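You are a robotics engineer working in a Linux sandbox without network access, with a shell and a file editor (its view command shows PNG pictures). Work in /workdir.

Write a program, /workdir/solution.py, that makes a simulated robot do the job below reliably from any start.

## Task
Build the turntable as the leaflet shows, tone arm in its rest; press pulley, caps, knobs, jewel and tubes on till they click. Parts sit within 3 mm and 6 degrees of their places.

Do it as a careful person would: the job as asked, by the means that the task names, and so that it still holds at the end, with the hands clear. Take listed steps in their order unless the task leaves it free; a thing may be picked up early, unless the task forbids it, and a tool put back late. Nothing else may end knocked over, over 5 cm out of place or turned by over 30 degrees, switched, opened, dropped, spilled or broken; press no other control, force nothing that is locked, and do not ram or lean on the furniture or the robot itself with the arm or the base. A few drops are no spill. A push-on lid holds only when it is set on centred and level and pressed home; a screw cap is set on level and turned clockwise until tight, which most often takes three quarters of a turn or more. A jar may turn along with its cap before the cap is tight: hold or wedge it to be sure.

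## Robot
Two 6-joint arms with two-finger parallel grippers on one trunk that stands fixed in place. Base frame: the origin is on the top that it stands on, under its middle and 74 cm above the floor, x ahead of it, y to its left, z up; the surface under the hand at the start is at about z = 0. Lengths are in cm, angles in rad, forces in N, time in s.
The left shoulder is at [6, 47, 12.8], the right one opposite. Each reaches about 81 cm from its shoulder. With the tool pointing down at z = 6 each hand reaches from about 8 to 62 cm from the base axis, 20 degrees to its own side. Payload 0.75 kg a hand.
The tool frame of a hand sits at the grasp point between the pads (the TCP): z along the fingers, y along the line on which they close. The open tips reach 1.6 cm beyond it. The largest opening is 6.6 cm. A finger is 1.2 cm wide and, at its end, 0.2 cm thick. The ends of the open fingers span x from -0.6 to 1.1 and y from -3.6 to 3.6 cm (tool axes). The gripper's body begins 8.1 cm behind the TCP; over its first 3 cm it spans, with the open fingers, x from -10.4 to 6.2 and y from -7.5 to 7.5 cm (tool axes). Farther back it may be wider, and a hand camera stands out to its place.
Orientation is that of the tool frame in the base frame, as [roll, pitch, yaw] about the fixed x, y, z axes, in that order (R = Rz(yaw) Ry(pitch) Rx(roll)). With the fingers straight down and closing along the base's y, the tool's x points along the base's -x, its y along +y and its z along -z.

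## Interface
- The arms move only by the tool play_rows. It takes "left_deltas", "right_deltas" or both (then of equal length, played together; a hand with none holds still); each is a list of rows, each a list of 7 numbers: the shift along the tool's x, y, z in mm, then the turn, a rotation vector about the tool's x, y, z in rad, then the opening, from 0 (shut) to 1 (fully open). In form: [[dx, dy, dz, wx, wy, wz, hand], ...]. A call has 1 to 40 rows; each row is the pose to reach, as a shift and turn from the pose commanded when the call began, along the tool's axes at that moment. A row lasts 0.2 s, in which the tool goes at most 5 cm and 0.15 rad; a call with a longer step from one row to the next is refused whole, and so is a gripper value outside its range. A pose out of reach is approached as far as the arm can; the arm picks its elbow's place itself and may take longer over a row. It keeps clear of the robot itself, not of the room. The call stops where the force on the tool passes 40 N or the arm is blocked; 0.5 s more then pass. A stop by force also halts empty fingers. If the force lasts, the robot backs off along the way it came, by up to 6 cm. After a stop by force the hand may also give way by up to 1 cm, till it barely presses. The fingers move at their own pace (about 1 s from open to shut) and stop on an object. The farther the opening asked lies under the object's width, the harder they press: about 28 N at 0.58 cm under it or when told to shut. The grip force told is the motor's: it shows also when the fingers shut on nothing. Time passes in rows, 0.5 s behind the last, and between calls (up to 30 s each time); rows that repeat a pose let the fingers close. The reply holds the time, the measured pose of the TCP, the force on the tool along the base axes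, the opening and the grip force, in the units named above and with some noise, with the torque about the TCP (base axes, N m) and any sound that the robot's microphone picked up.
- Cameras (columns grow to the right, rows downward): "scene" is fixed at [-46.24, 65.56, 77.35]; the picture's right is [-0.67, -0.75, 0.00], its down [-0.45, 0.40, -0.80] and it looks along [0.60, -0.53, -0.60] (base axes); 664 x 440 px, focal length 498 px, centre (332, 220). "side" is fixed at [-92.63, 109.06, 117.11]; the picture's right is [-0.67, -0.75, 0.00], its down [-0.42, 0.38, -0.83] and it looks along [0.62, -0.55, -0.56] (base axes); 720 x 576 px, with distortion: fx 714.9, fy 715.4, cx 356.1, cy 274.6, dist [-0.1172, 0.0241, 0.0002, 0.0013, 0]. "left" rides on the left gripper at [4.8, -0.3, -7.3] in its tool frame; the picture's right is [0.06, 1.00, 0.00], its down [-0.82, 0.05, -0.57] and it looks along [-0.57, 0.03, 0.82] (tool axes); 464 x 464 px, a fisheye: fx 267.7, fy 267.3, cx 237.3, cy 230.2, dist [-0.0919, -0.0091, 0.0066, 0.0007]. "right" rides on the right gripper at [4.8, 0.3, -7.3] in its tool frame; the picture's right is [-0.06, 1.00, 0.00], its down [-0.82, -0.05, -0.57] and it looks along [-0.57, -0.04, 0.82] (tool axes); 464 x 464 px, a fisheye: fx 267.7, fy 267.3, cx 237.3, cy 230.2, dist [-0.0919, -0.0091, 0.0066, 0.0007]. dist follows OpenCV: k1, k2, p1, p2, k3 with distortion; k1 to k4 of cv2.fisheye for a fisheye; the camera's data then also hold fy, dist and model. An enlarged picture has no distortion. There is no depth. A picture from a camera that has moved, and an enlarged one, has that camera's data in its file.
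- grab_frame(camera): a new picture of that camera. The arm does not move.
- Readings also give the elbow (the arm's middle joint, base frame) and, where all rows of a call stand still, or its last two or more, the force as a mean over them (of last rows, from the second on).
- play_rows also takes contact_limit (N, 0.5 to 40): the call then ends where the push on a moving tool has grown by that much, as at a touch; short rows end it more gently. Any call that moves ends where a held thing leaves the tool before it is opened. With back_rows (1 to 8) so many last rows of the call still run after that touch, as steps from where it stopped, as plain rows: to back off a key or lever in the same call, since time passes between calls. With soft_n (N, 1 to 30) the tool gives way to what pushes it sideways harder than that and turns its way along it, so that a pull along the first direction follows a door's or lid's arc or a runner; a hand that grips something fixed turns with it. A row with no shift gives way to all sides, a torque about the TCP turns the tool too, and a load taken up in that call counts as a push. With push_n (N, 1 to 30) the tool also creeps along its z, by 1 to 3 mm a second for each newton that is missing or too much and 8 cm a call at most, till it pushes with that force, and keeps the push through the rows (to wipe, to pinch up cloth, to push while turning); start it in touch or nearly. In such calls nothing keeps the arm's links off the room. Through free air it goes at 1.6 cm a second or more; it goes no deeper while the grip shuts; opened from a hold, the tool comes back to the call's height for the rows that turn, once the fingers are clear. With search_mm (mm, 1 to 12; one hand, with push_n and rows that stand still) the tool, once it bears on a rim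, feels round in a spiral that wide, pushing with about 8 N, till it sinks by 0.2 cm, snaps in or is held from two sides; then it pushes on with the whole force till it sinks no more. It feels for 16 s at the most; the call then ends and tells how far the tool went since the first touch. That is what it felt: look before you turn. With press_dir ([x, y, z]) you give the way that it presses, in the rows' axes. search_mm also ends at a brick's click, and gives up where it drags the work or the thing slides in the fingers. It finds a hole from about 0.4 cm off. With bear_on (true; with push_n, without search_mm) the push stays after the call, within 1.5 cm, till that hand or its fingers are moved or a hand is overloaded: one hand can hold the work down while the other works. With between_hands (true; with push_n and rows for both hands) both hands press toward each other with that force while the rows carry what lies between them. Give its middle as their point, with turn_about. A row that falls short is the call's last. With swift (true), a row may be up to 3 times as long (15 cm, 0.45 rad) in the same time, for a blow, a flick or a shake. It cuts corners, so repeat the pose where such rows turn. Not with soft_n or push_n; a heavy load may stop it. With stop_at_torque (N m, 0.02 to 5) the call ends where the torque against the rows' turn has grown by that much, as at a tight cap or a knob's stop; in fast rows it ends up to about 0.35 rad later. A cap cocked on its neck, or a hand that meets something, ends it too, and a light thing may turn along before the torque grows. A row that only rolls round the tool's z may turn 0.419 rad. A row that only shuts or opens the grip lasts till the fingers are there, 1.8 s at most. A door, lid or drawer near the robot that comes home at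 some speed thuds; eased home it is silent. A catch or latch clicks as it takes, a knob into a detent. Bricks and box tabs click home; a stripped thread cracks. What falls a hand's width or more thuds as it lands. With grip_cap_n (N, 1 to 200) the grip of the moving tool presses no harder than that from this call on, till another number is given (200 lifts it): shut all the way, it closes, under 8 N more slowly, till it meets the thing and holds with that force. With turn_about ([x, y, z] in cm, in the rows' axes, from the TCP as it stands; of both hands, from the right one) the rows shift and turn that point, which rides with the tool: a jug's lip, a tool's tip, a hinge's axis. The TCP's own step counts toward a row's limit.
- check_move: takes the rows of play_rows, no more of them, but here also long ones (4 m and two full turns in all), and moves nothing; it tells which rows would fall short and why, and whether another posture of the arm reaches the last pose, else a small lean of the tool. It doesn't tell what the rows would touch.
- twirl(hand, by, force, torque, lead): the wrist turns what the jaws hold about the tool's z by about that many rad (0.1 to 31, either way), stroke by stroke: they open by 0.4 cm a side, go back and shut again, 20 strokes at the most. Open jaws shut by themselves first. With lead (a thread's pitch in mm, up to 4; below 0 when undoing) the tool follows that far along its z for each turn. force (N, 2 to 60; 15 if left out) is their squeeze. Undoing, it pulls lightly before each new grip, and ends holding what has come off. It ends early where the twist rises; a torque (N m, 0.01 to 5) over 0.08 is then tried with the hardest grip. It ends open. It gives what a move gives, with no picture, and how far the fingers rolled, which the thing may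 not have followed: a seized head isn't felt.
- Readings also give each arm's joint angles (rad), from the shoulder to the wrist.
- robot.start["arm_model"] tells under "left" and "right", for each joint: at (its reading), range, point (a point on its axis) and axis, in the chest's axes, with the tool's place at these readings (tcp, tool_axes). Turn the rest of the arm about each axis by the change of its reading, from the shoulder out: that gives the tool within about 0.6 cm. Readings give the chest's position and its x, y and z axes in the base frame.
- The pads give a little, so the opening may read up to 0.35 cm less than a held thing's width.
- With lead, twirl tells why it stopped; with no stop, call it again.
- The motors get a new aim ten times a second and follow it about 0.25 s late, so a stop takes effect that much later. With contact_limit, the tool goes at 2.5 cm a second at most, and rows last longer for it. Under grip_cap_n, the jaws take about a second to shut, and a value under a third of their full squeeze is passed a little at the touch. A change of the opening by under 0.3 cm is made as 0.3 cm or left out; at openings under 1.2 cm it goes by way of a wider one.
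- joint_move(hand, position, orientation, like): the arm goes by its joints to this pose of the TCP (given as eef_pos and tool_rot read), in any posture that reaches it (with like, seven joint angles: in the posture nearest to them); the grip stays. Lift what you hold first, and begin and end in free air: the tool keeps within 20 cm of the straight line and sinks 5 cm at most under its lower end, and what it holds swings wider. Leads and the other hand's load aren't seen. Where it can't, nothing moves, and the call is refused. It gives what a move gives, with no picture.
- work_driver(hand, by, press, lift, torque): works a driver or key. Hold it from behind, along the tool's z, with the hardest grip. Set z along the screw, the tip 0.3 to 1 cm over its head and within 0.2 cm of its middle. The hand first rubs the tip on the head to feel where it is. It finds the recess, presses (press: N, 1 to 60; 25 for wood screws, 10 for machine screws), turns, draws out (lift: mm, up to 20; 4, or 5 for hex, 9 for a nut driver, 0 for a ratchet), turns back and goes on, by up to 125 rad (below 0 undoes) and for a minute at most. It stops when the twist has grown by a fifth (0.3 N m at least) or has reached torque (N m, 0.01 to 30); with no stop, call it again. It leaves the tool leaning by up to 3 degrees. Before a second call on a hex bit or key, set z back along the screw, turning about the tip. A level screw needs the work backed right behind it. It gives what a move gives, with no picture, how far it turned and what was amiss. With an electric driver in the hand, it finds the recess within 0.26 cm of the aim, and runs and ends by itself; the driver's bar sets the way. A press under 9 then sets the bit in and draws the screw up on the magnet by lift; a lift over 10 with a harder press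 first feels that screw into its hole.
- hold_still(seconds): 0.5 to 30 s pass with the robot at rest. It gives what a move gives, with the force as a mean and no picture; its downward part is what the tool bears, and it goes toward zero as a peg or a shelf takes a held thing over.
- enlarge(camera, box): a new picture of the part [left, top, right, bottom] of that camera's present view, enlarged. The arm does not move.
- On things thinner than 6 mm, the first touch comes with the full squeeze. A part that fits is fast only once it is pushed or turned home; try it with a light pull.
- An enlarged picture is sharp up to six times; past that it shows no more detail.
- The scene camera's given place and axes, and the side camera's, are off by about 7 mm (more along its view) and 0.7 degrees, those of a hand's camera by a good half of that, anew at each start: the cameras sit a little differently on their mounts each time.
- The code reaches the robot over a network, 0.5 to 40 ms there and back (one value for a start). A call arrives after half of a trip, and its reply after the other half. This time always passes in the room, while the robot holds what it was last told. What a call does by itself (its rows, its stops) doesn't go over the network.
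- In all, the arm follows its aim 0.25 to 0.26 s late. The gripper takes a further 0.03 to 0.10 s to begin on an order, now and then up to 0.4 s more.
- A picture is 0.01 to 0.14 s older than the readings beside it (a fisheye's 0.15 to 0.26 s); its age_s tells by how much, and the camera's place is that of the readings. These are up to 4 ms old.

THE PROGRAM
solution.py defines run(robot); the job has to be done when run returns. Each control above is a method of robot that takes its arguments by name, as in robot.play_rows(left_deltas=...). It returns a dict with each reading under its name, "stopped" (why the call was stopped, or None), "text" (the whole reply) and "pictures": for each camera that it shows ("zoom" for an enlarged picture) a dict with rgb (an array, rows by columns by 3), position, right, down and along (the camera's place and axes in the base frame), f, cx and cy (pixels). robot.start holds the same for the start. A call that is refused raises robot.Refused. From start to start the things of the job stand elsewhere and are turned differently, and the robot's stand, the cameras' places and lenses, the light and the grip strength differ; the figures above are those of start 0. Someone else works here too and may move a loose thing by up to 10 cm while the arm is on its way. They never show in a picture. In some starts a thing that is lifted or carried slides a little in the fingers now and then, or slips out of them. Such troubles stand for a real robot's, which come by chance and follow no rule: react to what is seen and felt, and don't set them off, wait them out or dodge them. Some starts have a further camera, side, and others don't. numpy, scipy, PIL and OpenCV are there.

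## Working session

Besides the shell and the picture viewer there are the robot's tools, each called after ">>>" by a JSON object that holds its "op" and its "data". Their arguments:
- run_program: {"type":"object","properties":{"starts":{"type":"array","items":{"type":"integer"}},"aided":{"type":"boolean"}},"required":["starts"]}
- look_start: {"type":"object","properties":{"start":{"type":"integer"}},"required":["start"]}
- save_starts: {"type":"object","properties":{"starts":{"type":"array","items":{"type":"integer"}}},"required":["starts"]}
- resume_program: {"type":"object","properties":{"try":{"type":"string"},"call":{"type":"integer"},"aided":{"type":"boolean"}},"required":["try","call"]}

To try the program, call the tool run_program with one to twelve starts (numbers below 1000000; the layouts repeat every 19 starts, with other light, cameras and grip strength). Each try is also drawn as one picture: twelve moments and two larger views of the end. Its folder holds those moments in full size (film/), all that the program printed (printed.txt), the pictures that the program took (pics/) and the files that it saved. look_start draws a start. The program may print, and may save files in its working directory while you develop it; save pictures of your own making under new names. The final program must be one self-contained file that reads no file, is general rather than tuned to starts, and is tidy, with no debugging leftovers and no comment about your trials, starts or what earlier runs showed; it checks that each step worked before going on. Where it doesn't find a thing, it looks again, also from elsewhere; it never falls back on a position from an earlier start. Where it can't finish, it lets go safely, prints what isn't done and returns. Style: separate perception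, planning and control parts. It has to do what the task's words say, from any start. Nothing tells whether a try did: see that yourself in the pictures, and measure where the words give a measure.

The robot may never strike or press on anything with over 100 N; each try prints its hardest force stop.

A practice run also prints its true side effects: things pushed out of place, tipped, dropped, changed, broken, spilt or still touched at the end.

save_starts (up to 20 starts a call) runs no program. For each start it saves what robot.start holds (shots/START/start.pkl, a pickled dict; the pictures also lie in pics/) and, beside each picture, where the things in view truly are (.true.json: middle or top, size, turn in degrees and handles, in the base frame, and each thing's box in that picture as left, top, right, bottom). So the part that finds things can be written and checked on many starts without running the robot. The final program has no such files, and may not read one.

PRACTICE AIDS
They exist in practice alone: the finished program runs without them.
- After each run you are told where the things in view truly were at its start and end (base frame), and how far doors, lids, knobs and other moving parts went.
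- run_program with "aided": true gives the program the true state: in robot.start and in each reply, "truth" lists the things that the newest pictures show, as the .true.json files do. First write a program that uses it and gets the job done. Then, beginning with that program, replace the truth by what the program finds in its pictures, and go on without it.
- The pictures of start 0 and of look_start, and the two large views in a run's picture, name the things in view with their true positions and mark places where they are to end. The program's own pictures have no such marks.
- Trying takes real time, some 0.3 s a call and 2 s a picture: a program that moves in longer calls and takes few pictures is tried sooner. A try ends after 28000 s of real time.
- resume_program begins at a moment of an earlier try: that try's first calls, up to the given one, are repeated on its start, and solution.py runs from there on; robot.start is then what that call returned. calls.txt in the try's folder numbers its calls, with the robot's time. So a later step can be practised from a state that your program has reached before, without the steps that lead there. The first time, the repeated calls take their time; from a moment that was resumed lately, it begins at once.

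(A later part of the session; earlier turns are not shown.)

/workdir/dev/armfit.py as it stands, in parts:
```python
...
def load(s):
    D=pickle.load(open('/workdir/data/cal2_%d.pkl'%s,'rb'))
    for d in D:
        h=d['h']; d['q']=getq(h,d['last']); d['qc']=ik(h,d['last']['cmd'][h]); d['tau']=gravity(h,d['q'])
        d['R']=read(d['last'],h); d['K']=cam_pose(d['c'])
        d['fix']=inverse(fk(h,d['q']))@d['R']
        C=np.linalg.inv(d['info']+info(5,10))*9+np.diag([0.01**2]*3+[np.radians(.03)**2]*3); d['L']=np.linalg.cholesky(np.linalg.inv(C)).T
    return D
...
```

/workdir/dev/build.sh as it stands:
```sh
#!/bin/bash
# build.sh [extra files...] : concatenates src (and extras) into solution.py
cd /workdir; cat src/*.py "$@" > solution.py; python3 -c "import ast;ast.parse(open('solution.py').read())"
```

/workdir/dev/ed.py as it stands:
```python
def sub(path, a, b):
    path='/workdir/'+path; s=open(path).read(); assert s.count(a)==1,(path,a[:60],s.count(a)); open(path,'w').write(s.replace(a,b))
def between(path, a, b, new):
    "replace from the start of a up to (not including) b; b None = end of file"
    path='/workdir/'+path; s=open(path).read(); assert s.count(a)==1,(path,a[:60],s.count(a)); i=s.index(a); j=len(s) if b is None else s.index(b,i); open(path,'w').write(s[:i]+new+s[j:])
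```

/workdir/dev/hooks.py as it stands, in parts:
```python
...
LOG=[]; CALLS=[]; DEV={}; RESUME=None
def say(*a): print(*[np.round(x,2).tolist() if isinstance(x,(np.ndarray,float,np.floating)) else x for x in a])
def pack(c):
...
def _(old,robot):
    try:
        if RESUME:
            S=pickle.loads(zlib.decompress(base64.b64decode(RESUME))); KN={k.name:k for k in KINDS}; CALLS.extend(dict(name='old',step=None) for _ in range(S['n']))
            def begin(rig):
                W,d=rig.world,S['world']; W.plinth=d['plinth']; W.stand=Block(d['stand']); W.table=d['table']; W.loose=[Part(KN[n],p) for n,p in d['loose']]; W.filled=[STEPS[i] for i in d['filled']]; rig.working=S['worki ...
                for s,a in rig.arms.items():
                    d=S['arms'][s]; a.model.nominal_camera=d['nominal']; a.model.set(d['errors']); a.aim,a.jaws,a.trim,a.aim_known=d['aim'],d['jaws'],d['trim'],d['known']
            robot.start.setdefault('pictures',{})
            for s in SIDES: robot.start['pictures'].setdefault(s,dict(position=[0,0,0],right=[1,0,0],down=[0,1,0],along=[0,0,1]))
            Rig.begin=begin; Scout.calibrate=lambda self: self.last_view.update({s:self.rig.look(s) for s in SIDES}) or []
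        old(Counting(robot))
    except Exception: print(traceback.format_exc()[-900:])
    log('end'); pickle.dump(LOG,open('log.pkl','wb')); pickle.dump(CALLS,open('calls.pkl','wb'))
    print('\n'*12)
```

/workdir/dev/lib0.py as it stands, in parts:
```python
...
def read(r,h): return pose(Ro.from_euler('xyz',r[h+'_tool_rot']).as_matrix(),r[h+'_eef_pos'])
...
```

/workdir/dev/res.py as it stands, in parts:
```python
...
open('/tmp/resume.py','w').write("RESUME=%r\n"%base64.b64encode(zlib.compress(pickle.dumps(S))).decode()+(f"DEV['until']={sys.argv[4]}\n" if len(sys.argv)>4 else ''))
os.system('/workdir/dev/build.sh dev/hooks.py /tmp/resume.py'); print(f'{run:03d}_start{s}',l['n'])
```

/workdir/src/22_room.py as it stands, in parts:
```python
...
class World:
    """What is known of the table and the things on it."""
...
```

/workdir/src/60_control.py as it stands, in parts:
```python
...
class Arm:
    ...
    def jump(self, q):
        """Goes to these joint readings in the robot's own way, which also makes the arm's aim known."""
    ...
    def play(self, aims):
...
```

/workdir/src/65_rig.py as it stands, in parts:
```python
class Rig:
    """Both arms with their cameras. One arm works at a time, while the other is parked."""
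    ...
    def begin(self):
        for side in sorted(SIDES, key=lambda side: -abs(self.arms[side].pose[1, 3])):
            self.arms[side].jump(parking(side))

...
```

>>> {"op": "run_program", "data": {"starts": [1,2,5,6]}}

```text
start 1: the program ran to its end; ended at 1092 s after 676 calls; force stops 4, the hardest at 43 N; side effects: none; picture: runs/013_start1/film.png
truly, at the start (base frame, cm): turntable plinth middle [31.6, -2.3, 5.5], turned -92.0 degrees; motor middle [23.4, 26.9, 2.3], turned -127.0 degrees; idler wheel middle [14.6, 2.2, 0.5], turned 172.0 degrees; thrust bearing middle [16.2, 26.1, 0.6], turned -74.0 degrees; drive drum middle [16.9, 35.8, 1.3], turned 58.0 degrees; platter middle [41.1, 33.9, 1.9], turned -103.0 degrees; counterweight middle [8.5, -15.9, 0.7], turned 97.0 degrees; arm rest middle [55.0, -29.9, 2.9], turned -40.0 degrees; arm pillar middle [35.4, -32.5, 2.9], turned 100.0 degrees; capacitor middle [9.5, -20.4, 1.9], turned 125.0 degrees; tone arm middle [24.4, -40.0, 1.6], turned -171.0 degrees; motor pulley middle [8.4, -34.3, 0.7], turned 110.0 degrees; idler cap middle [34.4, -51.9, 0.6], turned 56.0 degrees; spindle cap middle [60.2, -29.3, 0.7], turned -126.0 degrees; lamp jewel middle [44.7, -24.7, 0.7], turned 111.0 degrees; plain knob middle [41.3, -29.6, 0.9], turned 76.0 degrees
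truly, at the end (base frame, cm): turntable plinth middle [31.6, -2.3, 5.5], turned -93.0 degrees; motor middle [32.6, 10.4, 4.6], turned -146.0 degrees; idler wheel middle [34.6, 8.7, 6.5], turned -174.0 degrees; thrust bearing middle [32.4, 4.7, 5.2], turned -93.0 degrees; drive drum middle [32.4, 4.7, 7.0], turned 25.0 degrees; platter middle [32.4, 4.7, 8.1], turned -152.0 degrees; counterweight middle [40.1, -8.9, 11.0], turned 21.0 degrees; arm rest middle [27.8, -8.4, 7.5], turned 88.0 degrees; arm pillar middle [36.8, -8.7, 7.5], turned 127.0 degrees; capacitor middle [40.3, -3.9, 6.5], turned 93.0 degrees; tone arm middle [31.3, -8.5, 10.1], turned -93.0 degrees; motor pulley middle [32.5, 10.3, 6.7], turned -131.0 degrees; spindle cap middle [32.4, 4.7, 10.8], turned -127.0 degrees; lamp jewel middle [22.5, -3.7, 5.5], turned 166.0 degrees; plain knob middle [24.0, 13.0, 5.7], turned 118.0 degrees; plain knob middle [22.8, -15.7, 5.7], turned -80.0 degrees
, 35], -0.34, 'snap') ([-1, 0, 1], -0.33, '') snaps 1
 after 0.41 [0.0, 0.0, -0.05] [-0.0, 1.0, -0.0]
13 tube call 539
 move right 0 58 seat [29.22, -24.46, 1.1] cost 4.06 cpu 7
 hover 0.5 [29.17, -24.59, 1.07]
 held 0.51 [-0.02, 0.0, -0.02] [0.0, -0.0, -0.0]
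 down [0.02, -0.02, 1.05] [0.44] [0.02, -0.01]
 press ([14, 6, 30], -0.13, 'snap') ([-2, -2, 1], -0.09, '') snaps 1
 after 0.33 [-0.0, -0.0, 0.04] [0.0, -0.0, 0.0]
14 platter call 558
 move left 0 0 seat [40.98, 33.95, 1.86] cost 1.01 cpu 0
 hover 0.79 [41.05, 33.89, 1.91]
 held 0.69 [-0.03, 0.02, -0.06] [-0.0, -1.0, -0.0]
 down [-0.03, 0.19, 2.86] [1.9, 0.66, 0.06] [0.01, 0.25]
 press ([3, -2, 12], 0.04, '') ([-6, 9, -5], 0.06, '') snaps 0
 after 0.7 [0.01, 0.02, -0.0] [-0.0, -0.0, 0.0]
15 spindle cap call 583
 move right 0 -12 seat [59.94, -29.54, 0.69] cost 2.0 cpu 1
 hover 0.72 [60.08, -29.33, 0.75]
 held 0.46 [0.0, -0.01, -0.06] [-0.0, 0.0, -0.0]
 down [0.01, -0.01, 1.15] [0.56, 0.03] [0.04, -0.03]
 press ([4, 12, 13], -0.06, '') ([3, 12, 19], -0.09, '') ([6, 18, 24], -0.26, 'snap') ([7, 11, 7], -0.26, '') snaps 1
 after 0.59 [-0.0, -0.01, 0.01] [1.0, -0.0, 0.0]
16 arm rest call 603
 move right 90 0 seat [55.13, -29.65, 2.91] cost 1.16 cpu 0
 hover 0.53 [54.79, -29.9, 2.93]
 held 0.37 [-0.04, -0.02, -0.05] [-0.0, 1.0, -0.0]
 down [0.02, 0.05, 2.09] [1.0, 0.08] [0.06, -0.07]
 press ([0, 1, 2], -0.18, '') ([1, 1, 0], -0.17, '') snaps 0
 after 0.31 [-0.0, -0.01, -0.05] [0.0, -0.0, 1.0]
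17 arm pillar call 619
 move right 0 0 seat [35.26, -32.27, 2.93] cost 1.0 cpu 0
 hover 0.69 [35.18, -32.44, 2.91]
 held 0.57 [0.04, -0.01, -0.13] [0.0, -0.0, -0.0]
 down [-0.02, -0.07, 2.47] [1.62, 0.39, -0.01] [0.02, 0.01]
 press ([3, 2, 12], -0.02, '') ([5, 6, 2], -0.01, '') snaps 0
 after 0.59 [-0.0, 0.0, 0.11] [-0.0, -0.0, -0.0]
18 tone arm call 636
 move right 90 0 seat [24.29, -39.76, 1.5] cost 1.14 cpu 0
 hover 0.66 [24.29, -39.91, 1.56]
 held 0.56 [-0.02, -0.02, -0.04] [-0.0, 2.0, -1.0]
 down [0.05, -0.07, 2.23] [1.28, 0.03] [0.01, -0.02]
 press ([-5, -4, 5], -0.07, '') ([5, 4, 2], -0.07, '') snaps 0
 after 0.56 [-0.0, -0.01, -0.05] [1.0, -0.0, 0.0]
19 counterweight call 656
 move right 0 0 seat [8.16, -15.8, 0.62] cost 1.06 cpu 0
 hover 0.67 [8.34, -16.13, 0.57]
 held 0.49 [-0.05, 0.0, 0.03] [-0.0, 0.0, 0.0]
 down [0.01, 0.04, 1.79] [0.97, -0.0] [-0.04, -0.09]
 press ([-2, -1, 7], -0.18, '') ([6, 5, 2], -0.17, '') snaps 0
 after 0.53 [-0.0, -0.01, -0.25] [1.0, -0.0, 0.0]
The turntable is built.

start 2: the program ran to its end; ended at 942 s after 516 calls; force stops 0; side effects: none; picture: runs/013_start2/film.png
truly, at the start (base frame, cm): turntable plinth middle [31.1, -3.8, 5.5], turned -91.0 degrees; motor middle [16.2, 38.2, 2.3], turned 115.0 degrees; idler wheel middle [30.5, 29.4, 0.5], turned 177.0 degrees; thrust bearing middle [17.0, 27.1, 0.6], turned 73.0 degrees; drive drum middle [29.9, 49.8, 1.3], turned -73.0 degrees; platter middle [44.4, 30.3, 1.9], turned -6.0 degrees; counterweight middle [13.4, -3.9, 0.7], turned -110.0 degrees; arm rest middle [33.7, -53.2, 2.9], turned -1.0 degrees; arm pillar middle [19.6, -28.1, 2.9], turned 175.0 degrees; capacitor middle [22.5, -34.9, 1.9], turned -19.0 degrees; tone arm middle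 [34.2, -24.4, 1.6], turned -91.0 degrees; motor pulley middle [31.7, -38.0, 0.7], turned -148.0 degrees; idler cap middle [36.3, -44.9, 0.6], turned -105.0 degrees; spindle cap middle [37.7, -40.7, 0.7], turned 90.0 degrees; lamp jewel middle [30.2, -46.5, 0.7], turned -111.0 degrees; plain knob middle [38.2, -31.0, 0.9], turned 41.0 degrees
truly, at the end (base frame, cm): turntable plinth middle [31.0, -3.8, 5.5], turned -91.0 degrees; motor middle [31.7, 9.0, 4.5], turned 93.0 degrees; idler wheel middle [33.7, 7.3, 6.5], turned 126.0 degrees; thrust bearing middle [31.6, 3.3, 5.2], turned 58.0 degrees; drive drum middle [31.6, 3.2, 7.0], turned -149.0 degrees; platter middle [31.6, 3.2, 8.1], turned -38.0 degrees; counterweight middle [39.7, -10.2, 11.0], turned 175.0 degrees; arm rest middle [27.4, -9.9, 7.5], turned 89.0 degrees; arm pillar middle [36.4, -10.1, 7.5], turned 151.0 degrees; capacitor middle [39.9, -5.1, 6.5], turned -6.0 degrees; tone arm middle [30.9, -10.0, 10.1], turned -91.0 degrees; motor pulley middle [31.7, 9.0, 6.5], turned -97.0 degrees; idler cap middle [33.7, 7.3, 7.5], turned -51.0 degrees; spindle cap middle [31.6, 3.2, 10.8], turned 133.0 degrees; lamp jewel middle [22.0, -5.4, 5.5], turned -23.0 degrees; plain knob middle [23.0, 11.2, 5.7], turned 87.0 degrees
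 1.01 cpu 0
 hover 0.12 [44.02, 29.66, 1.87]
 search ['platter'] -> [] calls 3
 move left 0 0 seat [41.15, 24.43, 1.75] cost 1.01 cpu 2
 hover 0.82 [41.39, 24.22, 1.91]
   ! 377 insert stopped in row 8 (left hand): the held thing left the tool; the commanded pose is now the measured one None
platter: the left arm was stopped: stopped in row 8 (left hand): the held thing left the tool; the commanded pose is now the measured one; trying again
 search ['platter'] -> [] calls 5
 move left 0 -12 seat [41.76, 25.09, 1.69] cost 1.24 cpu 2
 hover 0.79 [41.82, 24.88, 1.89]
 held 0.67 [0.01, -0.12, -0.03] [-1.0, 0.0, -0.0]
 down [-0.05, 0.06, 2.92] [2.29, 1.51, 1.45, 1.25, 0.98, 0.02] [0.05, -0.15]
 press ([2, -6, -1], 0.02, '') ([0, -1, 1], 0.03, '') snaps 0
 after 0.69 [0.01, -0.06, -0.04] [-0.0, -0.0, -0.0]
15 spindle cap call 410
 move right 0 12 seat [38.21, -40.51, 0.62] cost 1.51 cpu 2
 hover 0.68 [38.22, -40.52, 0.64]
 held 0.56 [0.01, -0.01, 0.05] [-0.0, 0.0, 0.0]
 down [0.07, 0.07, 1.19] [0.5, 0.06] [0.05, 0.11]
 press ([-3, -1, 17], -0.05, 'snap') ([-2, -2, -2], -0.05, '') snaps 1
 after 0.45 [0.0, 0.0, 0.1] [0.0, -0.0, -0.0]
16 arm rest call 434
 move right 0 0 seat [34.22, -53.07, 2.88] cost 1.01 cpu 0
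 hover 0.59 [34.17, -53.06, 2.9]
 held 0.42 [-0.12, 0.01, 0.04] [-1.0, -0.0, 0.0]
 down [0.03, 0.09, 1.99] [1.19, -0.01] [-0.05, 0.07]
 press ([-2, -2, 6], -0.01, '') ([2, 4, 3], -0.01, '') snaps 0
 after 0.4 [-0.0, 0.0, 0.04] [-0.0, 0.0, -0.0]
17 arm pillar call 456
 move right 0 0 seat [19.93, -28.08, 2.89] cost 1.0 cpu 0
 hover 0.74 [20.01, -28.09, 2.88]
 held 0.51 [-0.06, -0.0, 0.01] [0.0, -0.0, -0.0]
 down [-0.07, -0.02, 2.55] [1.63, 0.48, 0.12] [0.02, -0.03]
 press ([3, 6, 9], 0.11, '') ([2, 2, 2], 0.1, '') snaps 0
 after 0.57 [0.0, -0.01, 0.03] [0.0, -0.0, -0.0]
18 tone arm call 475
 move right -90 30 seat [34.6, -24.36, 1.51] cost 2.68 cpu 0
 hover 0.6 [34.49, -24.27, 1.58]
 held 0.48 [-0.07, -0.02, 0.04] [0.0, -0.0, 0.0]
 down [-0.01, -0.04, 2.11] [1.4, 0.27, 0.09] [-0.1, -0.07]
 press ([-5, -2, 8], 0.04, '') ([6, 6, 4], 0.03, '') snaps 0
 after 0.51 [-0.0, -0.03, 0.08] [2.0, -0.0, 0.0]
19 counterweight call 492
 move right 0 0 seat [13.88, -3.69, 0.66] cost 1.05 cpu 0
 hover 0.68 [13.79, -3.84, 0.62]
 held 0.5 [-0.03, -0.0, 0.02] [-0.0, 0.0, -0.0]
 down [0.01, -0.01, 1.73] [0.83, 0.01] [0.0, 0.09]
 press ([8, 8, 10], -0.22, '') ([4, 3, 5], -0.22, '') snaps 0
 after 0.53 [-0.0, -0.01, -0.19] [1.0, -1.0, -0.0]
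The turntable is built.

start 5: the program ran to its end; ended at 625 s after 552 calls; force stops 4, the hardest at 43 N; side effects: rp bush is still touched; picture: runs/013_start5/film.png
truly, at the start (base frame, cm): turntable plinth middle [31.7, -4.7, 5.5], turned -160.0 degrees; motor middle [8.3, 34.5, 2.3], turned -125.0 degrees; idler wheel middle [27.0, 43.7, 0.5], turned -177.0 degrees; thrust bearing middle [15.7, 22.9, 0.6], turned -32.0 degrees; drive drum middle [42.2, 45.4, 1.3], turned 101.0 degrees; platter middle [34.7, 26.2, 1.9], turned -82.0 degrees; counterweight middle [33.5, -43.6, 0.7], turned -118.0 degrees; arm rest middle [26.4, -49.7, 2.9], turned 9.0 degrees; arm pillar middle [27.7, -56.2, 2.9], turned -79.0 degrees; capacitor middle [33.0, -32.3, 1.9], turned 84.0 degrees; tone arm middle [33.5, -23.8, 1.6], turned -90.0 degrees; motor pulley middle [20.8, -43.2, 0.7], turned -142.0 degrees; idler cap middle [21.8, -54.8, 0.6], turned -118.0 degrees; spindle cap middle [31.3, -27.7, 0.7], turned -153.0 degrees; lamp jewel middle [40.8, -41.5, 0.7], turned 120.0 degrees; plain knob middle [45.7, -32.6, 0.9], turned -56.0 degrees
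truly, at the end (base frame, cm): turntable plinth middle [31.7, -4.7, 5.5], turned -160.0 degrees; motor middle [43.9, -0.9, 4.5], turned 27.0 degrees; idler wheel middle [43.0, -3.3, 6.5], turned -175.0 degrees; thrust bearing middle [28.9, 43.6, 26.0], turned 20.0 degrees; drive drum middle [42.2, 45.4, 1.3], turned 101.0 degrees; platter middle [34.7, 26.2, 1.9], turned -82.0 degrees; counterweight middle [33.5, -43.6, 0.7], turned -118.0 degrees; arm rest middle [26.4, -49.7, 2.9], turned 9.0 degrees; arm pillar middle [27.7, -56.2, 2.9], turned -79.0 degrees; capacitor middle [33.0, -32.3, 1.9], turned 84.0 degrees; tone arm middle [33.5, -23.8, 1.6], turned -90.0 degrees; motor pulley middle [43.9, -0.9, 6.6], turned 73.0 degrees; idler cap middle [21.8, -54.8, 0.6], turned -118.0 degrees; spindle cap middle [31.3, -27.7, 0.7], turned -153.0 degrees; lamp jewel middle [40.8, -41.5, 0.7], turned 120.0 degrees; plain knob middle [45.7, -32.6, 0.9], turned -56.0 degrees
 on the tool passed its limit at 43 N (the readings are from after the stop); the commanded pose is now the measured one None
 press ([-3, 0, 16], -0.41, '') ([7, 11, 33], -0.46, '') ([0, 4, 35], -0.48, '') ([-5, -7, -2], -0.37, '') snaps 1
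motor pulley: the right arm was stopped: stopped in row 2 (right hand): the force on the tool passed its limit at 43 N (the readings are from after the stop); the commanded pose is now the measured one; trying again
 held 0.16 [-0.03, 0.0, 0.02] [0.0, -12.0, -0.0]
 move right 0 -12 seat [50.94, -39.34, 0.65] cost 1.92 cpu 1
 hover 0.76 [51.66, -39.33, 0.65]
 held 0.5 [-0.0, 0.01, -0.0] [-0.0, 0.0, -0.0]
 down [0.12, 0.18, 1.05] [1.04, 0.17] [-0.01, -0.16]
motor pulley: no click heard
 press ([3, 6, 18], 0.06, '') ([-5, -2, 18], -0.35, '') ([1, 5, 30], -0.37, '') ([3, 8, 36], -0.38, '') ([-3, -4, -2], -0.27, '') snaps 1
 after 0.62 [-0.0, -0.01, 0.21] [0.0, -0.0, 0.0]
2 idler wheel call 329
 move left 0 0 relay [27.85, 43.53, 0.49] cost 2.46 cpu 7
 hover 0.82 [27.77, 43.52, 0.48]
 held 0.61 [0.01, 0.01, -0.01] [-0.0, -0.0, -0.0]
 move left 0 0 relay [10.01, 9.07, 0.45] cost 2.5 cpu 8
 hover 0.81 [10.16, 9.03, 0.53]
 held 0.64 [0.04, 0.0, 0.03] [0.0, -0.0, 0.0]
 move left 0 -20 seat [7.0, -9.63, 0.45] cost 2.59 cpu 7
 hover 0.77 [6.99, -9.54, 0.51]
 held 0.62 [0.0, 0.01, -0.0] [0.0, -0.0, 0.0]
 down [0.21, -0.25, 2.12] [1.67, 1.68, 2.05, 1.73, 1.64, 1.94, 2.23, 1.68, 1.22, 0.23] [0.03, 0.03]
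 press ([11, -11, 2], 0.22, '') ([4, -4, 0], 0.22, '') snaps 0
 after 0.54 [0.0, -0.01, 0.09] [1.0, 0.0, -0.0]
3 thrust bearing call 524
 move left 0 12 seat [15.89, 23.0, 0.59] cost 1.46 cpu 1
 hover 0.74 [16.09, 22.92, 0.61]
   ! 530 pick stopped in row 2 (left hand): the force on the tool passed its limit at 40 N (the readings are from after the stop); the commanded pose is now the measured one None
thrust bearing: the left arm was stopped: stopped in row 2 (left hand): the force on the tool passed its limit at 40 N (the readings are from after the stop); the commanded pose is now the measured one; trying again
 search ['thrust bearing'] -> [] calls 5
 move left 0 -12 seat [16.1, 22.99, 0.58] cost 1.58 cpu 2
 hover 0.61 [16.06, 22.97, 0.6]
 held 0.48 [0.17, 0.01, 0.03] [0.0, 1.0, 0.0]
Stopped: row 1 steps farther than a row can; nothing moved.
Not fitted: thrust bearing, drive drum, idler cap, lamp jewel, knob, knob, knob, capacitor, tube, tube, tube, platter, spindle cap, arm rest, arm pillar, tone arm, counterweight

start 6: the program ran to its end; ended at 809 s after 257 calls; force stops 0; side effects: none; picture: runs/013_start6/film.png
truly, at the start (base frame, cm): turntable plinth middle [27.7, 1.6, 5.5], turned -90.0 degrees; motor middle [43.7, 4.3, 2.3], turned -121.0 degrees; idler wheel middle [45.0, 21.0, 0.5], turned -161.0 degrees; thrust bearing middle [12.7, 17.6, 0.6], turned 155.0 degrees; drive drum middle [20.2, 45.6, 1.3], turned 72.0 degrees; platter middle [51.9, 36.8, 1.9], turned -78.0 degrees; counterweight middle [22.3, -29.3, 0.7], turned 117.0 degrees; arm rest middle [23.3, -55.6, 2.9], turned -122.0 degrees; arm pillar middle [35.4, -59.1, 2.9], turned 58.0 degrees; capacitor middle [46.6, -31.2, 1.9], turned 40.0 degrees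; tone arm middle [22.4, -19.5, 1.6], turned -92.0 degrees; motor pulley middle [24.8, -34.2, 0.7], turned 94.0 degrees; spindle cap middle [27.1, -25.7, 0.7], turned -121.0 degrees; lamp jewel middle [23.1, -49.6, 0.7], turned 137.0 degrees; plain knob middle [34.7, -27.3, 0.9], turned -105.0 degrees; plain knob middle [22.5, -38.0, 0.9], turned 14.0 degrees
truly, at the end (base frame, cm): turntable plinth middle [27.7, 1.6, 5.5], turned -90.0 degrees; motor middle [28.2, 14.3, 4.5], turned -140.0 degrees; idler wheel middle [45.0, 21.0, 0.5], turned -161.0 degrees; thrust bearing middle [12.7, 17.6, 0.6], turned 155.0 degrees; drive drum middle [20.2, 45.6, 1.3], turned 72.0 degrees; platter middle [51.9, 36.8, 1.9], turned -78.0 degrees; counterweight middle [22.3, -29.3, 0.7], turned 117.0 degrees; arm rest middle [23.3, -55.6, 2.9], turned -122.0 degrees; arm pillar middle [35.4, -59.1, 2.9], turned 58.0 degrees; capacitor middle [46.6, -31.2, 1.9], turned 40.0 degrees; tone arm middle [9.0, -16.2, 1.6], turned 0.0 degrees; motor pulley middle [26.0, 1.9, 5.3], turned 139.0 degrees; idler cap middle [44.4, -53.2, 0.6], turned -165.0 degrees; spindle cap middle [27.1, -25.7, 0.7], turned -121.0 degrees; lamp jewel middle [23.1, -49.6, 0.7], turned 137.0 degrees; plain knob middle [34.7, -27.3, 0.9], turned -105.0 degrees
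 search 20 -> ['tube'] calls 96
0 motor call 126
 move right 90 0 relay [22.3, -19.54, 1.53] cost 2.12 cpu 1
 hover 0.68 [22.35, -19.59, 1.54]
 held 0.43 [0.05, -0.01, -0.06] [-0.0, -2.0, 0.0]
 move left 0 0 seat [43.89, 4.4, 2.29] cost 1.14 cpu 2
 hover 0.61 [43.92, 4.32, 2.27]
 held 0.56 [0.06, 0.01, -0.09] [0.0, 1.0, -0.0]
 down [-0.05, 0.02, 2.77] [1.81, 0.75, 0.19] [0.03, -0.04]
 press ([-1, 2, 6], 0.15, '') ([1, -2, 0], 0.15, '') snaps 0
 after 0.55 [0.0, -0.0, 0.14] [0.0, 0.0, 0.0]
1 motor pulley call 166
 move right 0 0 relay [24.79, -34.21, 0.66] cost 2.23 cpu 3
 hover 0.75 [24.77, -34.22, 0.64]
 held 0.53 [-0.05, -0.02, -0.03] [-0.0, -0.0, -0.0]
 move left 0 0 seat [26.02, 1.98, 5.25] cost 1.12 cpu 1
 hover 0.0 [26.11, 1.94, 5.26]
 search ['motor pulley', 'tube'] -> ['motor pulley', 'tube'] calls 71
Stopped: the motor pulley is not to be found.
Not fitted: motor pulley, idler wheel, thrust bearing, drive drum, idler cap, lamp jewel, knob, knob, knob, capacitor, tube, tube, tube, platter, spindle cap, arm rest, arm pillar, tone arm, counterweight
```

```bash
cd /workdir && python3 - <<'E'
exec(open('/workdir/dev/ed.py').read())
sub('dev/hooks.py',"def say(*a): print(*[","OUT=[]\ndef print(*a,**k): OUT.append(' '.join(map(str,a)))\ndef say(*a): print(*[")
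sub('dev/hooks.py',"    print('\\n'*12)","    open('dev.txt','w').write('\\n'.join(OUT)+'\\n'); import sys; sys.stdout.write(OUT[-1][:150])")
E
sed 's/stopped in row/row/g; s/; the commanded pose is now the measured one//; s/(the readings are from after the stop)//' runs/013_start5/printed.txt | head -22 | cut -c1-220; echo; grep -v "^ hover\|^ after\|^ move\|^ held\|^ down" runs/013_start1/printed.txt | sed 's/stopped in row/row/g; s/; the commanded pose is now the measured one//; s/(the readings are from after the stop)//' | cut -c1-200 | head -42
```

```text
 search 20 -> [] calls 49
0 motor call 78
 move right 0 -12 relay [20.14, -43.32, 0.67] cost 2.94 cpu 11
 hover 0.81 [20.12, -43.41, 0.65]
 held 0.58 [-0.01, -0.01, -0.05] [0.0, 0.0, 0.0]
 move left 0 -30 seat [8.56, 34.84, 2.32] cost 2.62 cpu 5
 hover 0.66 [8.87, 34.7, 2.34]
 held 0.45 [0.08, -0.01, -0.07] [-0.0, 0.0, -0.0]
 down [-0.04, 0.04, 2.69] [2.29, 1.15, 0.22] [0.06, -0.0]
 press ([2, -3, 11], 0.21, '') ([-2, 2, -2], 0.22, '') snaps 0
 after 0.52 [0.01, 0.0, 0.13] [-0.0, 1.0, -0.0]
1 motor pulley call 243
 move right 0 12 seat [51.02, -39.0, 0.65] cost 1.51 cpu 2
 hover 0.71 [50.97, -39.05, 0.68]
 held 0.55 [-0.02, 0.0, -0.06] [-0.0, 0.0, 0.0]
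 down [0.01, -0.06, 1.35] [0.2] [-0.0, -0.08]
   ! 256 press_home row 2 (right hand): the force on the tool passed its limit at 40 N  None
 press ([0, 2, 15], -0.34, '') ([6, 9, 30], -0.37, '') ([-6, -9, -2], -0.3, '') snaps 0
motor pulley: the right arm was stopped: row 2 (right hand): the force on the tool passed its limit at 40 N ; trying again
 held 0.19 [-0.05, 0.01, 0.03] [0.0, -12.0, -0.0]
 move right 0 -12 seat [50.94, -39.06, 0.65] cost 1.62 cpu 2
 hover 0.77 [51.39, -39.12, 0.67]

 search 20 -> [] calls 35
0 motor call 65
 press ([-2, 3, 7], 0.13, '') ([-4, 6, -4], 0.14, '') snaps 0
1 motor pulley call 149
motor pulley: no click heard
 press ([6, 9, 10], 0.13, '') ([1, -4, 14], -0.31, '') ([3, -1, 27], -0.34, '') ([-3, -15, 28], -0.35, '') ([-1, -3, -4], -0.26, '') snaps 0
2 idler wheel call 172
 press ([2, 4, 12], -0.01, '') ([-6, -9, -2], 0.09, '') snaps 0
3 thrust bearing call 234
 press ([1, 1, 5], 0.04, '') ([-3, 4, 0], 0.04, '') snaps 0
4 drive drum call 255
 press ([4, -3, 9], 0.05, '') ([2, -4, 4], 0.06, '') snaps 0
5 idler cap call 277
   ! 295 press_home row 2 (right hand): the force on the tool passed its limit at 40 N  None
 press ([7, 19, 17], -0.16, '') ([4, 11, 25], -0.19, '') ([-4, -9, -3], -0.09, '') snaps 0
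idler cap: the right arm was stopped: row 2 (right hand): the force on the tool passed its limit at 40 N ; trying again
   ! 321 press_home row 2 (right hand): the force on the tool passed its limit at 40 N  None
 press ([12, 24, 9], -0.01, '') ([6, 16, 26], -0.17, '') ([-6, -10, -2], 0.03, '') snaps 0
idler cap: the right arm was stopped: row 2 (right hand): the force on the tool passed its limit at 40 N ; trying again
idler cap: no click heard
 press ([5, 11, 17], 0.04, '') ([5, 13, 20], -0.11, '') ([8, 17, 27], -0.13, '') ([8, 16, 32], -0.14, '') ([0, -1, 0], -0.08, '') snaps 0
6 lamp jewel call 352
 press ([4, 8, 11], -0.12, '') ([3, 6, 23], -0.37, 'snap') ([1, 1, 1], -0.35, '') snaps 1
7 knob call 374
 press ([5, 13, 14], -0.16, 'snap') ([1, 3, 1], -0.16, '') snaps 1
8 knob call 393
   ! 409 press_home row 2 (right hand): the force on the tool passed its limit at 41 N  None
 press ([1, 2, 18], 0.01, '') ([2, 4, 20], -0.62, '') ([0, 1, 36], -0.63, '') ([-1, 0, 3], -0.61, '') snaps 0
knob: the right arm was stopped: row 2 (right hand): the force on the tool passed its limit at 41 N ; trying again
 press ([1, 4, 16], 0.06, '') ([2, 5, 21], 0.05, '') ([0, 4, 24], -0.08, 'snap') ([-5, -4, 3], -0.06, '') snaps 1
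9 knob call 441
 press ([2, 2, 19], -0.07, 'snap') ([-2, -4, -6], -0.06, '') snaps 1
10 capacitor call 458
 press ([5, 5, 14], 0.1, '') ([8, 10, 5], 0.1, '') snaps 0
11 tube call 477
 press ([9, 13, 13], 0.04, 'snap') ([0, -2, 0], 0.05, '') snaps 1
12 tube call 496
   ! 508 press_home row 3 (right hand): the force on the tool passed its limit at 43 N  None
 press ([12, 6, 17], 0.35, '') ([10, 7, 26], -0.26, '') ([-2, 0, 3], -0.23, '') snaps 0
tube: the right arm was stopped: row 3 (right hand): the force on the tool passed its limit at 43 N ; trying again
 press ([-3, 4, 35], -0.34, 'snap') ([-1, 0, 1], -0.33, '') snaps 1
13 tube call 539
```

```bash
cd /workdir && cat > dev/calls.py <<'E'
import pickle,sys,numpy as np
np.set_printoptions(precision=2,suppress=True,linewidth=200)
run,s,a,b=map(int,sys.argv[1:5]); C=pickle.load(open(f'/workdir/runs/{run:03d}_start{s}/calls.pkl','rb'))
for i,c in enumerate(C,1):
    if a<=i<=b and 'read' in c and (len(sys.argv)<6 or c['side']==sys.argv[5]):
        print(i,c['side'][0],(c['phase'] or '')[:7],'lag',np.degrees(c['aim']-c['read']),'q',c['read'],'F',np.round(c['F']).astype(int),'op',c['op'],c['heard'] or '','STOP' if c['stopped'] else '')
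E
python3 dev/calls.py 13 5 215 243 left; python3 dev/calls.py 13 5 490 552 left | cut -c1-150
```

```text
225 l pick lag [-0.31 -0.26  0.19  0.14  0.12  0.21] q [-1.43 -0.21  2.44  0.01  1.47  0.05] F [ 1 -1  3] op 4.3  
227 l pick lag [-0.21 -0.02  0.16  0.16 -0.11 -0.23] q [-1.41 -0.1   2.49  0.02  1.31  0.04] F [1 0 3] op 4.3  
228 l pick lag [-0.27 -0.22  0.12  0.04 -0.04 -0.07] q [-1.41 -0.1   2.5   0.02  1.3   0.04] F [ 2 -2  4] op 4.3  
229 l pick lag [-0.3  -0.24  0.06  0.03  0.15 -0.09] q [-1.41 -0.1   2.5   0.02  1.3   0.04] F [0 1 5] op 3.08  
230 l pick lag [-0.3  -0.24  0.06  0.03  0.15 -0.09] q [-1.41 -0.1   2.5   0.02  1.3   0.04] F [ 0 -1  6] op 3.08  
231 l insert lag [-0.12 -0.42 -0.65 -0.4   0.03  0.17] q [-0.7   0.92  0.63 -0.55  1.49 -1.87] F [ 3 -2  1] op 3.08  
233 l insert lag [-0.27 -0.55 -0.93 -0.39  0.29  0.28] q [-0.7   0.92  0.66 -0.55  1.46 -1.87] F [ 6 -4  2] op 3.08  
234 l insert lag [-0.27 -2.13 -1.77 -0.33  0.25  0.19] q [-0.7   0.92  0.67 -0.55  1.46 -1.87] F [ 0  0 -5] op 3.08  
235 l insert lag [-0.27 -2.15 -1.55 -0.16  0.15  0.23] q [-0.7   0.92  0.66 -0.55  1.47 -1.87] F [-1  1 -5] op 3.08  
236 l slide_d lag [-0.26 -1.92 -0.4  -0.25 -0.02  0.49] q [-0.7   0.92  0.68 -0.55  1.44 -1.86] F [ 14 -13   1] op 3.08  
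237 l slide_d lag [ 0.28 -0.31 -0.93  0.11  1.1  -0.11] q [-0.71  0.93  0.68 -0.52  1.43 -1.85] F [ 6 -7  3] op 3.08  
238 l slide_d lag [-0.17 -0.57 -0.14 -0.2  -0.29  0.36] q [-0.7   0.93  0.72 -0.56  1.4  -1.83] F [ 7 -5  8] op 3.08  
239 l press_h lag [-0.08  0.04 -0.06  1.2   0.19  0.18] q [-0.71  0.93  0.72 -0.54  1.4  -1.83] F [ 2 -3 11] op 3.08  
240 l press_h lag [-0.12 -1.56 -0.46 -0.43 -0.31 -0.01] q [-0.71  0.93  0.71 -0.54  1.4  -1.83] F [-2  2 -2] op 3.08  
241 l let_go lag [-0.12 -1.53 -0.48 -0.3  -0.11  0.06] q [-0.71  0.93  0.71 -0.54  1.4  -1.83] F [-1  0 -1] op 3.98  
242 l let_go lag [-0.13 -0.77 -0.78 -0.02 -0.13 -0.15] q [-0.71  0.93  0.56 -0.53  1.53 -1.9 ] F [-14  12  -2] op 3.98  
497 l pick lag [-0.23 -1.04  1.13 -0.36 -0.77  0.54] q [-1.39  0.92  0.76 -0.39  1.56 -1.45] F [ 1 -4  2] op 4.55  
499 l pick lag [-0.21 -0.78  0.69 -0.25 -0.45  0.45] q [-1.39  0.93  0.83 -0.39  1.49 -1.42] F [-1 -1  4] op 4.55  
500 l pick lag [-0.24 -1.24  0.25 -0.15 -0.43  0.12] q [-1.39  0.94  0.81 -0.4   1.5  -1.41] F [-2  5  1] op 4.55  
501 l pick lag [-0.22 -1.08  0.12 -0.28 -0.52  0.11] q [-1.39  0.94  0.81 -0.39  1.5  -1.41] F [-4 16  0] op 3.27  
502 l pick lag [-0.22 -1.08  0.12 -0.28 -0.52  0.11] q [-1.39  0.94  0.81 -0.39  1.5  -1.41] F [-4 15  0] op 3.27  
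503 l insert lag [-0.33 -1.53  1.37 -0.19 -1.15  0.61] q [-0.81  0.92  0.54 -0.32  1.5  -2.26] F [-8  8  0] op 3.27  
505 l insert lag [-0.64 -2.07  2.33 -0.27 -1.34  0.72] q [-0.82  0.97  0.48 -0.33  1.5  -2.27] F [-1  2  1] op 3.27  
506 l insert lag [-0.15 -3.38  3.01 -0.26 -1.56  0.65] q [-0.82  0.97  0.48 -0.33  1.5  -2.27] F [ 10 -12   1] op 3.27  
507 l insert lag [-0.23 -4.05  3.95 -0.29 -2.38  0.67] q [-0.81  0.97  0.47 -0.33  1.51 -2.27] F [ 0  0 -2] op 3.27  
508 l insert lag [-0.23 -4.43  4.19 -0.26 -2.48  0.61] q [-0.81  0.97  0.47 -0.33  1.51 -2.26] F [ 8 -9  0] op 3.27  
509 l insert lag [-0.23 -4.96  4.79 -0.26 -2.83  0.62] q [-0.81  0.97  0.47 -0.33  1.51 -2.26] F [ 7 -7 -2] op 3.27  
510 l slide_d lag [-0.21 -3.79  2.88 -0.31 -1.5   0.41] q [-0.81  0.94  0.56 -0.33  1.44 -2.26] F [ 14 -15   1] op 3.27  
511 l slide_d lag [-0.4  -2.99  2.18 -0.34 -1.39  0.24] q [-0.82  0.93  0.56 -0.31  1.46 -2.26] F [ 1  0 -1] op 3.27  
512 l slide_d lag [-0.61 -2.8   3.27 -0.48 -1.95  0.33] q [-0.82  0.94  0.54 -0.29  1.48 -2.26] F [-2  1 -1] op 3.27  
513 l slide_d lag [-1.04 -2.18  1.6  -0.42 -0.65  0.06] q [-0.81  0.93  0.55 -0.29  1.47 -2.26] F [ 13 -10   4] op 3.27  
514 l slide_d lag [-1.18 -1.05  2.67 -0.57 -1.67  0.27] q [-0.81  0.93  0.56 -0.32  1.45 -2.26] F [-9 13  6] op 3.27  
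515 l slide_d lag [-0.51 -2.97  2.65 -0.58 -1.62  0.53] q [-0.82  0.93  0.55 -0.3   1.47 -2.26] F [-6  6 -3] op 3.27  
516 l slide_d lag [-0.66 -2.63  2.76 -0.17 -1.63  0.37] q [-0.81  0.94  0.53 -0.3   1.48 -2.26] F [-3  5 -1] op 3.27  
517 l slide_d lag [-0.06 -2.42  1.6  -0.23 -0.58  0.04] q [-0.82  0.94  0.54 -0.29  1.48 -2.26] F [ 12 -13   4] op 3.27  
518 l slide_d lag [-0.39 -1.36  2.5   0.07 -2.12  0.24] q [-0.81  0.94  0.57 -0.34  1.45 -2.26] F [-1  3  8] op 3.27  
519 l slide_d lag [-0.87 -1.19  2.92  0.22 -2.47  0.77] q [-0.81  0.94  0.6  -0.34  1.42 -2.25] F [ 4 -1 14] op 3.27  
520 l press_h lag [-0.47 -2.98  1.82  0.27 -0.93  0.48] q [-0.82  0.93  0.62 -0.32  1.41 -2.25] F [ 11 -11   2] op 3.27  
521 l press_h lag [-0.47 -3.04  2.04 -0.22 -1.44 -0.05] q [-0.82  0.93  0.62 -0.32  1.41 -2.25] F [ 4 -4  0] op 3.27  
522 l let_go lag [-0.45 -3.    1.92 -0.27 -1.02  0.11] q [-0.82  0.93  0.62 -0.32  1.4  -2.25] F [ 11 -11   1] op 4.28  
523 l let_go lag [-0.48 -3.1   0.94 -0.03 -0.8  -0.02] q [-0.82  0.89  0.56 -0.32  1.48 -2.28] F [-1  1 -4] op 4.28  
526 l pick lag [-0.89 -0.42  0.37  0.38 -0.02 -0.42] q [-1.12 -0.25  2.55 -0.11  0.66  0.16] F [ 0 -1  4] op 3.27  
528 l pick lag [-0.58  0.41  0.66  0.11 -0.97  0.07] q [-1.11 -0.17  2.57 -0.11  0.57  0.16] F [-5  5 26] op 3.27  
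529 l pick lag [-1.17  0.42 -0.21  0.15 -0.63 -0.44] q [-1.11 -0.16  2.56 -0.11  0.59  0.17] F [-6 14 22] op 3.25  
530 l pick lag [-1.19  0.77 -0.68 -0.29 -1.71 -0.64] q [-1.11 -0.16  2.56 -0.1   0.59  0.16] F [0 1 5] op 3.25  STOP
531 l recover lag [-0.02 -0.    0.    0.04 -0.01 -0.16] q [-1.11 -0.16  2.56 -0.1   0.59  0.17] F [1 1 5] op 3.25  
532 l recover lag [-0.02 -0.18 -0.96 -0.02  0.29 -0.15] q [-1.11 -0.33  2.52 -0.09  0.76  0.15] F [ 0  1 -5] op 3.27  
533 l search lag [-0.17 -0.26 -0.86  0.05  0.17 -0.23] q [-1.11 -0.53  2.31 -0.08  1.13  0.12] F [ 1  0 -5] op 6.58  
534 l search lag [-0.21 -0.34 -0.91  0.05  0.18 -0.28] q [-1.11 -0.53  2.31 -0.08  1.13  0.12] F [0 0 3] op 6.58  
535 l search lag [-0.25 -0.2  -0.89 -0.02 -0.13 -0.24] q [-1.23 -0.29  1.55 -0.04  1.94 -0.04] F [-1  3 -5] op 6.58  
538 l pick lag [ 0.41 -0.24 -0.01 -0.21  0.1  -0.37] q [-1.13  0.04  2.23 -0.06  1.13 -0.14] F [ 0 -1  3] op 3.27  
540 l pick lag [ 0.27  0.49 -0.02  0.01 -0.4  -0.18] q [-1.13  0.09  2.26 -0.07  1.05 -0.14] F [-2  3 14] op 3.25  
541 l pick lag [ 0.39  0.11 -0.79  0.08 -0.92  0.31] q [-1.13  0.1   2.24 -0.07  1.07 -0.14] F [-5  9 10] op 3.25  
542 l pick lag [ 0.52  0.14 -1.1   0.18 -1.4  -0.02] q [-1.13  0.1   2.24 -0.08  1.07 -0.14] F [-7 12 10] op 3.27  
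543 l pick lag [ 0.63  0.11 -1.36  0.21 -1.78  0.06] q [-1.13  0.1   2.24 -0.08  1.07 -0.14] F [-8 11 14] op 3.27  
544 l pick lag [ 0.44 -0.1  -1.09  0.15 -1.13 -0.06] q [-1.12  0.1   2.23 -0.07  1.05 -0.14] F [-6  9  7] op 3.25  
545 l pick lag [ 0.15 -0.14 -0.95  0.02 -0.85  0.01] q [-1.12  0.1   2.23 -0.07  1.04 -0.14] F [-4  6  8] op 2.08  
546 l pick lag [ 0.15 -0.07 -0.94  0.05 -0.29 -0.01] q [-1.12  0.1   2.23 -0.07  1.03 -0.14] F [-4  4  5] op 2.08  
547 l insert lag [ 0.14 -0.13 -1.98  0.3   0.49  0.37] q [-1.02  0.84  0.58  0.11  1.6   2.25] F [-10  14  -5] op 2.08  
549 l insert lag [-0.2  -0.32 -1.65  0.02  0.49  0.25] q [-1.03  0.9   0.49  0.11  1.65  2.25] F [-8 15 -4] op 2.08  
550 l insert lag [ 0.18 -2.79 -0.15 -0.12 -0.43  0.22] q [-1.02  0.87  0.46  0.11  1.67  2.26] F [-1  0 -3] op 2.08  
552 l  lag [ 0.27 -0.79 -0.02 -0.08 -0.02 -0.22] q [-0.12 -0.38  1.81 -0.05  1.73 -0.05] F [ 5 -1  4] op 2.08  
```

```bash
cd /workdir && python3 dev/calls.py 13 5 243 497 left | cut -c1-130; python3 dev/calls.py 13 5 1 78 left | cut -c1-130 | tail -8
```

```text
244 l pick lag [-0.24 -0.72 -0.22  0.17  0.19  0.06] q [-0.11 -0.35  1.79 -0.05  1.74 -0.04] F [ 6 -1  3] op 3.98  
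334 l pick lag [-0.13 -0.59  0.61  0.06 -0.06  0.57] q [-0.13 -0.22  2.46 -0.05  0.92  0.05] F [ 0 -1  2] op 4.58  
336 l pick lag [-0.08 -0.59  0.56  0.22 -0.17  0.17] q [-0.13 -0.15  2.51 -0.05  0.81  0.06] F [ 1 -1  3] op 4.58  
337 l pick lag [-0.03 -0.96  0.39  0.2  -0.02  0.22] q [-0.13 -0.15  2.52 -0.05  0.8   0.06] F [ 4 -1  0] op 4.58  
338 l pick lag [-0.03 -0.96  0.36  0.2   0.01  0.23] q [-0.13 -0.15  2.52 -0.05  0.8   0.06] F [5 0 0] op 3.27  
339 l pick lag [-0.03 -0.96  0.36  0.2   0.01  0.23] q [-0.13 -0.15  2.52 -0.05  0.8   0.06] F [4 0 1] op 3.27  
340 l put_dow lag [-0.82 -0.65  0.51 -0.11 -0.26 -0.09] q [-1.42  0.27  1.9  -0.04  1.01  0.06] F [0 0 3] op 3.27  
342 l put_dow lag [-0.89 -0.56  0.42 -0.33 -0.07 -0.36] q [-1.43  0.3   1.92 -0.04  0.97  0.07] F [ 1 -3  4] op 3.27  
343 l put_dow lag [-1.09 -0.52  0.43 -0.34 -0.08 -0.67] q [-1.42  0.3   1.92 -0.05  0.97  0.07] F [2 2 4] op 3.27  
344 l put_dow lag [-1.26 -0.47  0.41 -0.42 -0.07 -0.81] q [-1.43  0.3   1.92 -0.05  0.97  0.07] F [2 0 4] op 3.27  
345 l put_dow lag [-1.43 -0.42  0.4  -0.5  -0.06 -0.77] q [-1.43  0.3   1.92 -0.05  0.97  0.06] F [ 3 -1  4] op 3.27  
346 l put_dow lag [-1.53 -0.39  0.43 -0.64 -0.06 -0.49] q [-1.43  0.3   1.92 -0.04  0.97  0.06] F [ 3 -1  6] op 3.27  
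347 l let_go lag [-0.83 -0.44  0.24 -0.21  0.12 -0.5 ] q [-1.44  0.3   1.92 -0.05  0.96  0.06] F [ 1 -1  5] op 4.3  
348 l let_go lag [-0.84 -1.85 -0.38 -0.11 -0.04 -0.43] q [-1.44  0.25  1.87 -0.05  1.06  0.06] F [-1  1 -4] op 4.28  
405 l pick lag [-0.37 -0.41  0.4  -0.17 -0.27 -0.43] q [-1.43  0.25  1.89 -0.04  1.04  0.06] F [-1 -1  3] op 4.58  
407 l pick lag [-0.67 -0.52  0.45 -0.32 -0.41 -0.26] q [-1.44  0.29  1.92 -0.05  0.97  0.05] F [ 0 -2  4] op 4.58  
408 l pick lag [-0.34 -1.57  0.31 -0.16 -0.28  0.21] q [-1.43  0.29  1.92 -0.04  0.97  0.06] F [ 0 -7 -1] op 4.58  
409 l pick lag [-0.82 -1.66 -0.6  -0.18  0.03  0.03] q [-1.43  0.3   1.9  -0.05  0.96  0.07] F [ 0  1 -5] op 4.58  
410 l pick lag [-0.41 -1.57  0.3   0.02  0.09 -0.24] q [-1.43  0.29  1.92 -0.05  0.97  0.07] F [ 1 -7 -2] op 4.58  
411 l pick lag [-0.79 -1.56 -0.45 -0.07 -0.09 -0.44] q [-1.43  0.29  1.91 -0.05  0.97  0.06] F [ 1  1 -4] op 4.58  
412 l pick lag [-0.75 -1.59 -0.33 -0.21 -0.17 -0.32] q [-1.43  0.29  1.91 -0.04  0.97  0.05] F [0 2 1] op 3.25  
413 l pick lag [-0.75 -1.59 -0.33 -0.21 -0.17 -0.32] q [-1.43  0.29  1.91 -0.04  0.97  0.05] F [0 1 0] op 3.25  
414 l put_dow lag [-0.66 -1.08  1.23 -0.17 -0.79 -0.7 ] q [-1.52  0.93  0.74 -0.05  1.52 -0.03] F [ 0 -2  2] op 3.25  
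416 l put_dow lag [-0.3  -2.39  1.29  0.05 -0.78 -0.45] q [-1.52  0.93  0.77 -0.05  1.47 -0.03] F [  0 -16   1] op 3.25  
417 l put_dow lag [-0.3  -2.48  1.53  0.11 -0.9  -0.45] q [-1.52  0.93  0.77 -0.05  1.47 -0.03] F [  0 -16   3] op 3.25  
418 l put_dow lag [-0.3  -2.31  1.32  0.15 -0.64 -0.48] q [-1.52  0.92  0.78 -0.05  1.47 -0.03] F [  0 -16   2] op 3.25  
419 l put_dow lag [-0.31 -0.49  0.78  0.08  0.49 -0.48] q [-1.52  0.92  0.79 -0.04  1.46 -0.03] F [ 0 -7  5] op 3.25  
420 l put_dow lag [-0.31 -0.91 -0.15 -0.02 -0.42 -0.42] q [-1.52  0.93  0.77 -0.04  1.48 -0.03] F [-1 16 -1] op 3.25  
421 l let_go lag [-0.3  -0.97 -0.02 -0.03 -0.09 -0.38] q [-1.52  0.93  0.77 -0.04  1.48 -0.03] F [ 0 -1  1] op 4.25  
422 l let_go lag [-0.36 -2.81 -0.   -0.03 -0.42 -0.35] q [-1.52  0.92  0.7  -0.04  1.55 -0.03] F [ 0 -1 -4] op 4.25  
497 l pick lag [-0.23 -1.04  1.13 -0.36 -0.77  0.54] q [-1.39  0.92  0.76 -0.39  1.56 -1.45] F [ 1 -4  2] op 4.55  Traceback (most recent call last):
  File "/workdir/dev/calls.py", line 6, in <module>
    print(i,c['side'][0],(c['phase'] or '')[:7],'lag',np.degrees(c['aim']-c['read']),'q',c['read'],'F',np.round(c['F']).astype(int),'op',c['op'],c['heard'] or '','STOP' if c['stopped'] else '')
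                                                                 ~~~~~~~~^~~~~~~~~~
TypeError: unsupported operand type(s) for -: 'NoneType' and 'float'
```

```bash
cd /workdir && cat > exp/e9.py <<'E'
def run(robot):
    W=World(); rig=Rig(robot,W); a=rig.arms['left']; rig.begin()
    last={}
    note=a.note
    def n2(r): last['r']=r; note(r)
    a.note=n2
    def extra(): return ' | '.join(x for x in last['r']['text'].split('\n') if not x.startswith(('time_s','left','right','chest')))[:170]
    def go(q):
        a.play(list(np.linspace(a.aim,q,2+int(np.abs(q-a.aim).max()/0.05))[1:])+[q]*2); return np.degrees(q-a.read).round(2).tolist()
    ref=np.array([-0.9,0.5,1.0,0,1.6,0]); a.jump(ref)
    for e in (0.8,0.65,0.6,0.55,0.5,0.45,0.4,0.3):
        q=np.array([-0.9,1.0-e/2-0.0,e,0,2.1-e/2,0]); x=go(q); t=extra(); ja=last['r']['left_joint angles']; rd=a.read.round(3)
        print(e,x[1:3],x[4],'read',rd[2],ja[3],t,'back',go(ref)[1:3])
E
dev/build.sh exp/e9.py
```

```text
(no output)
```

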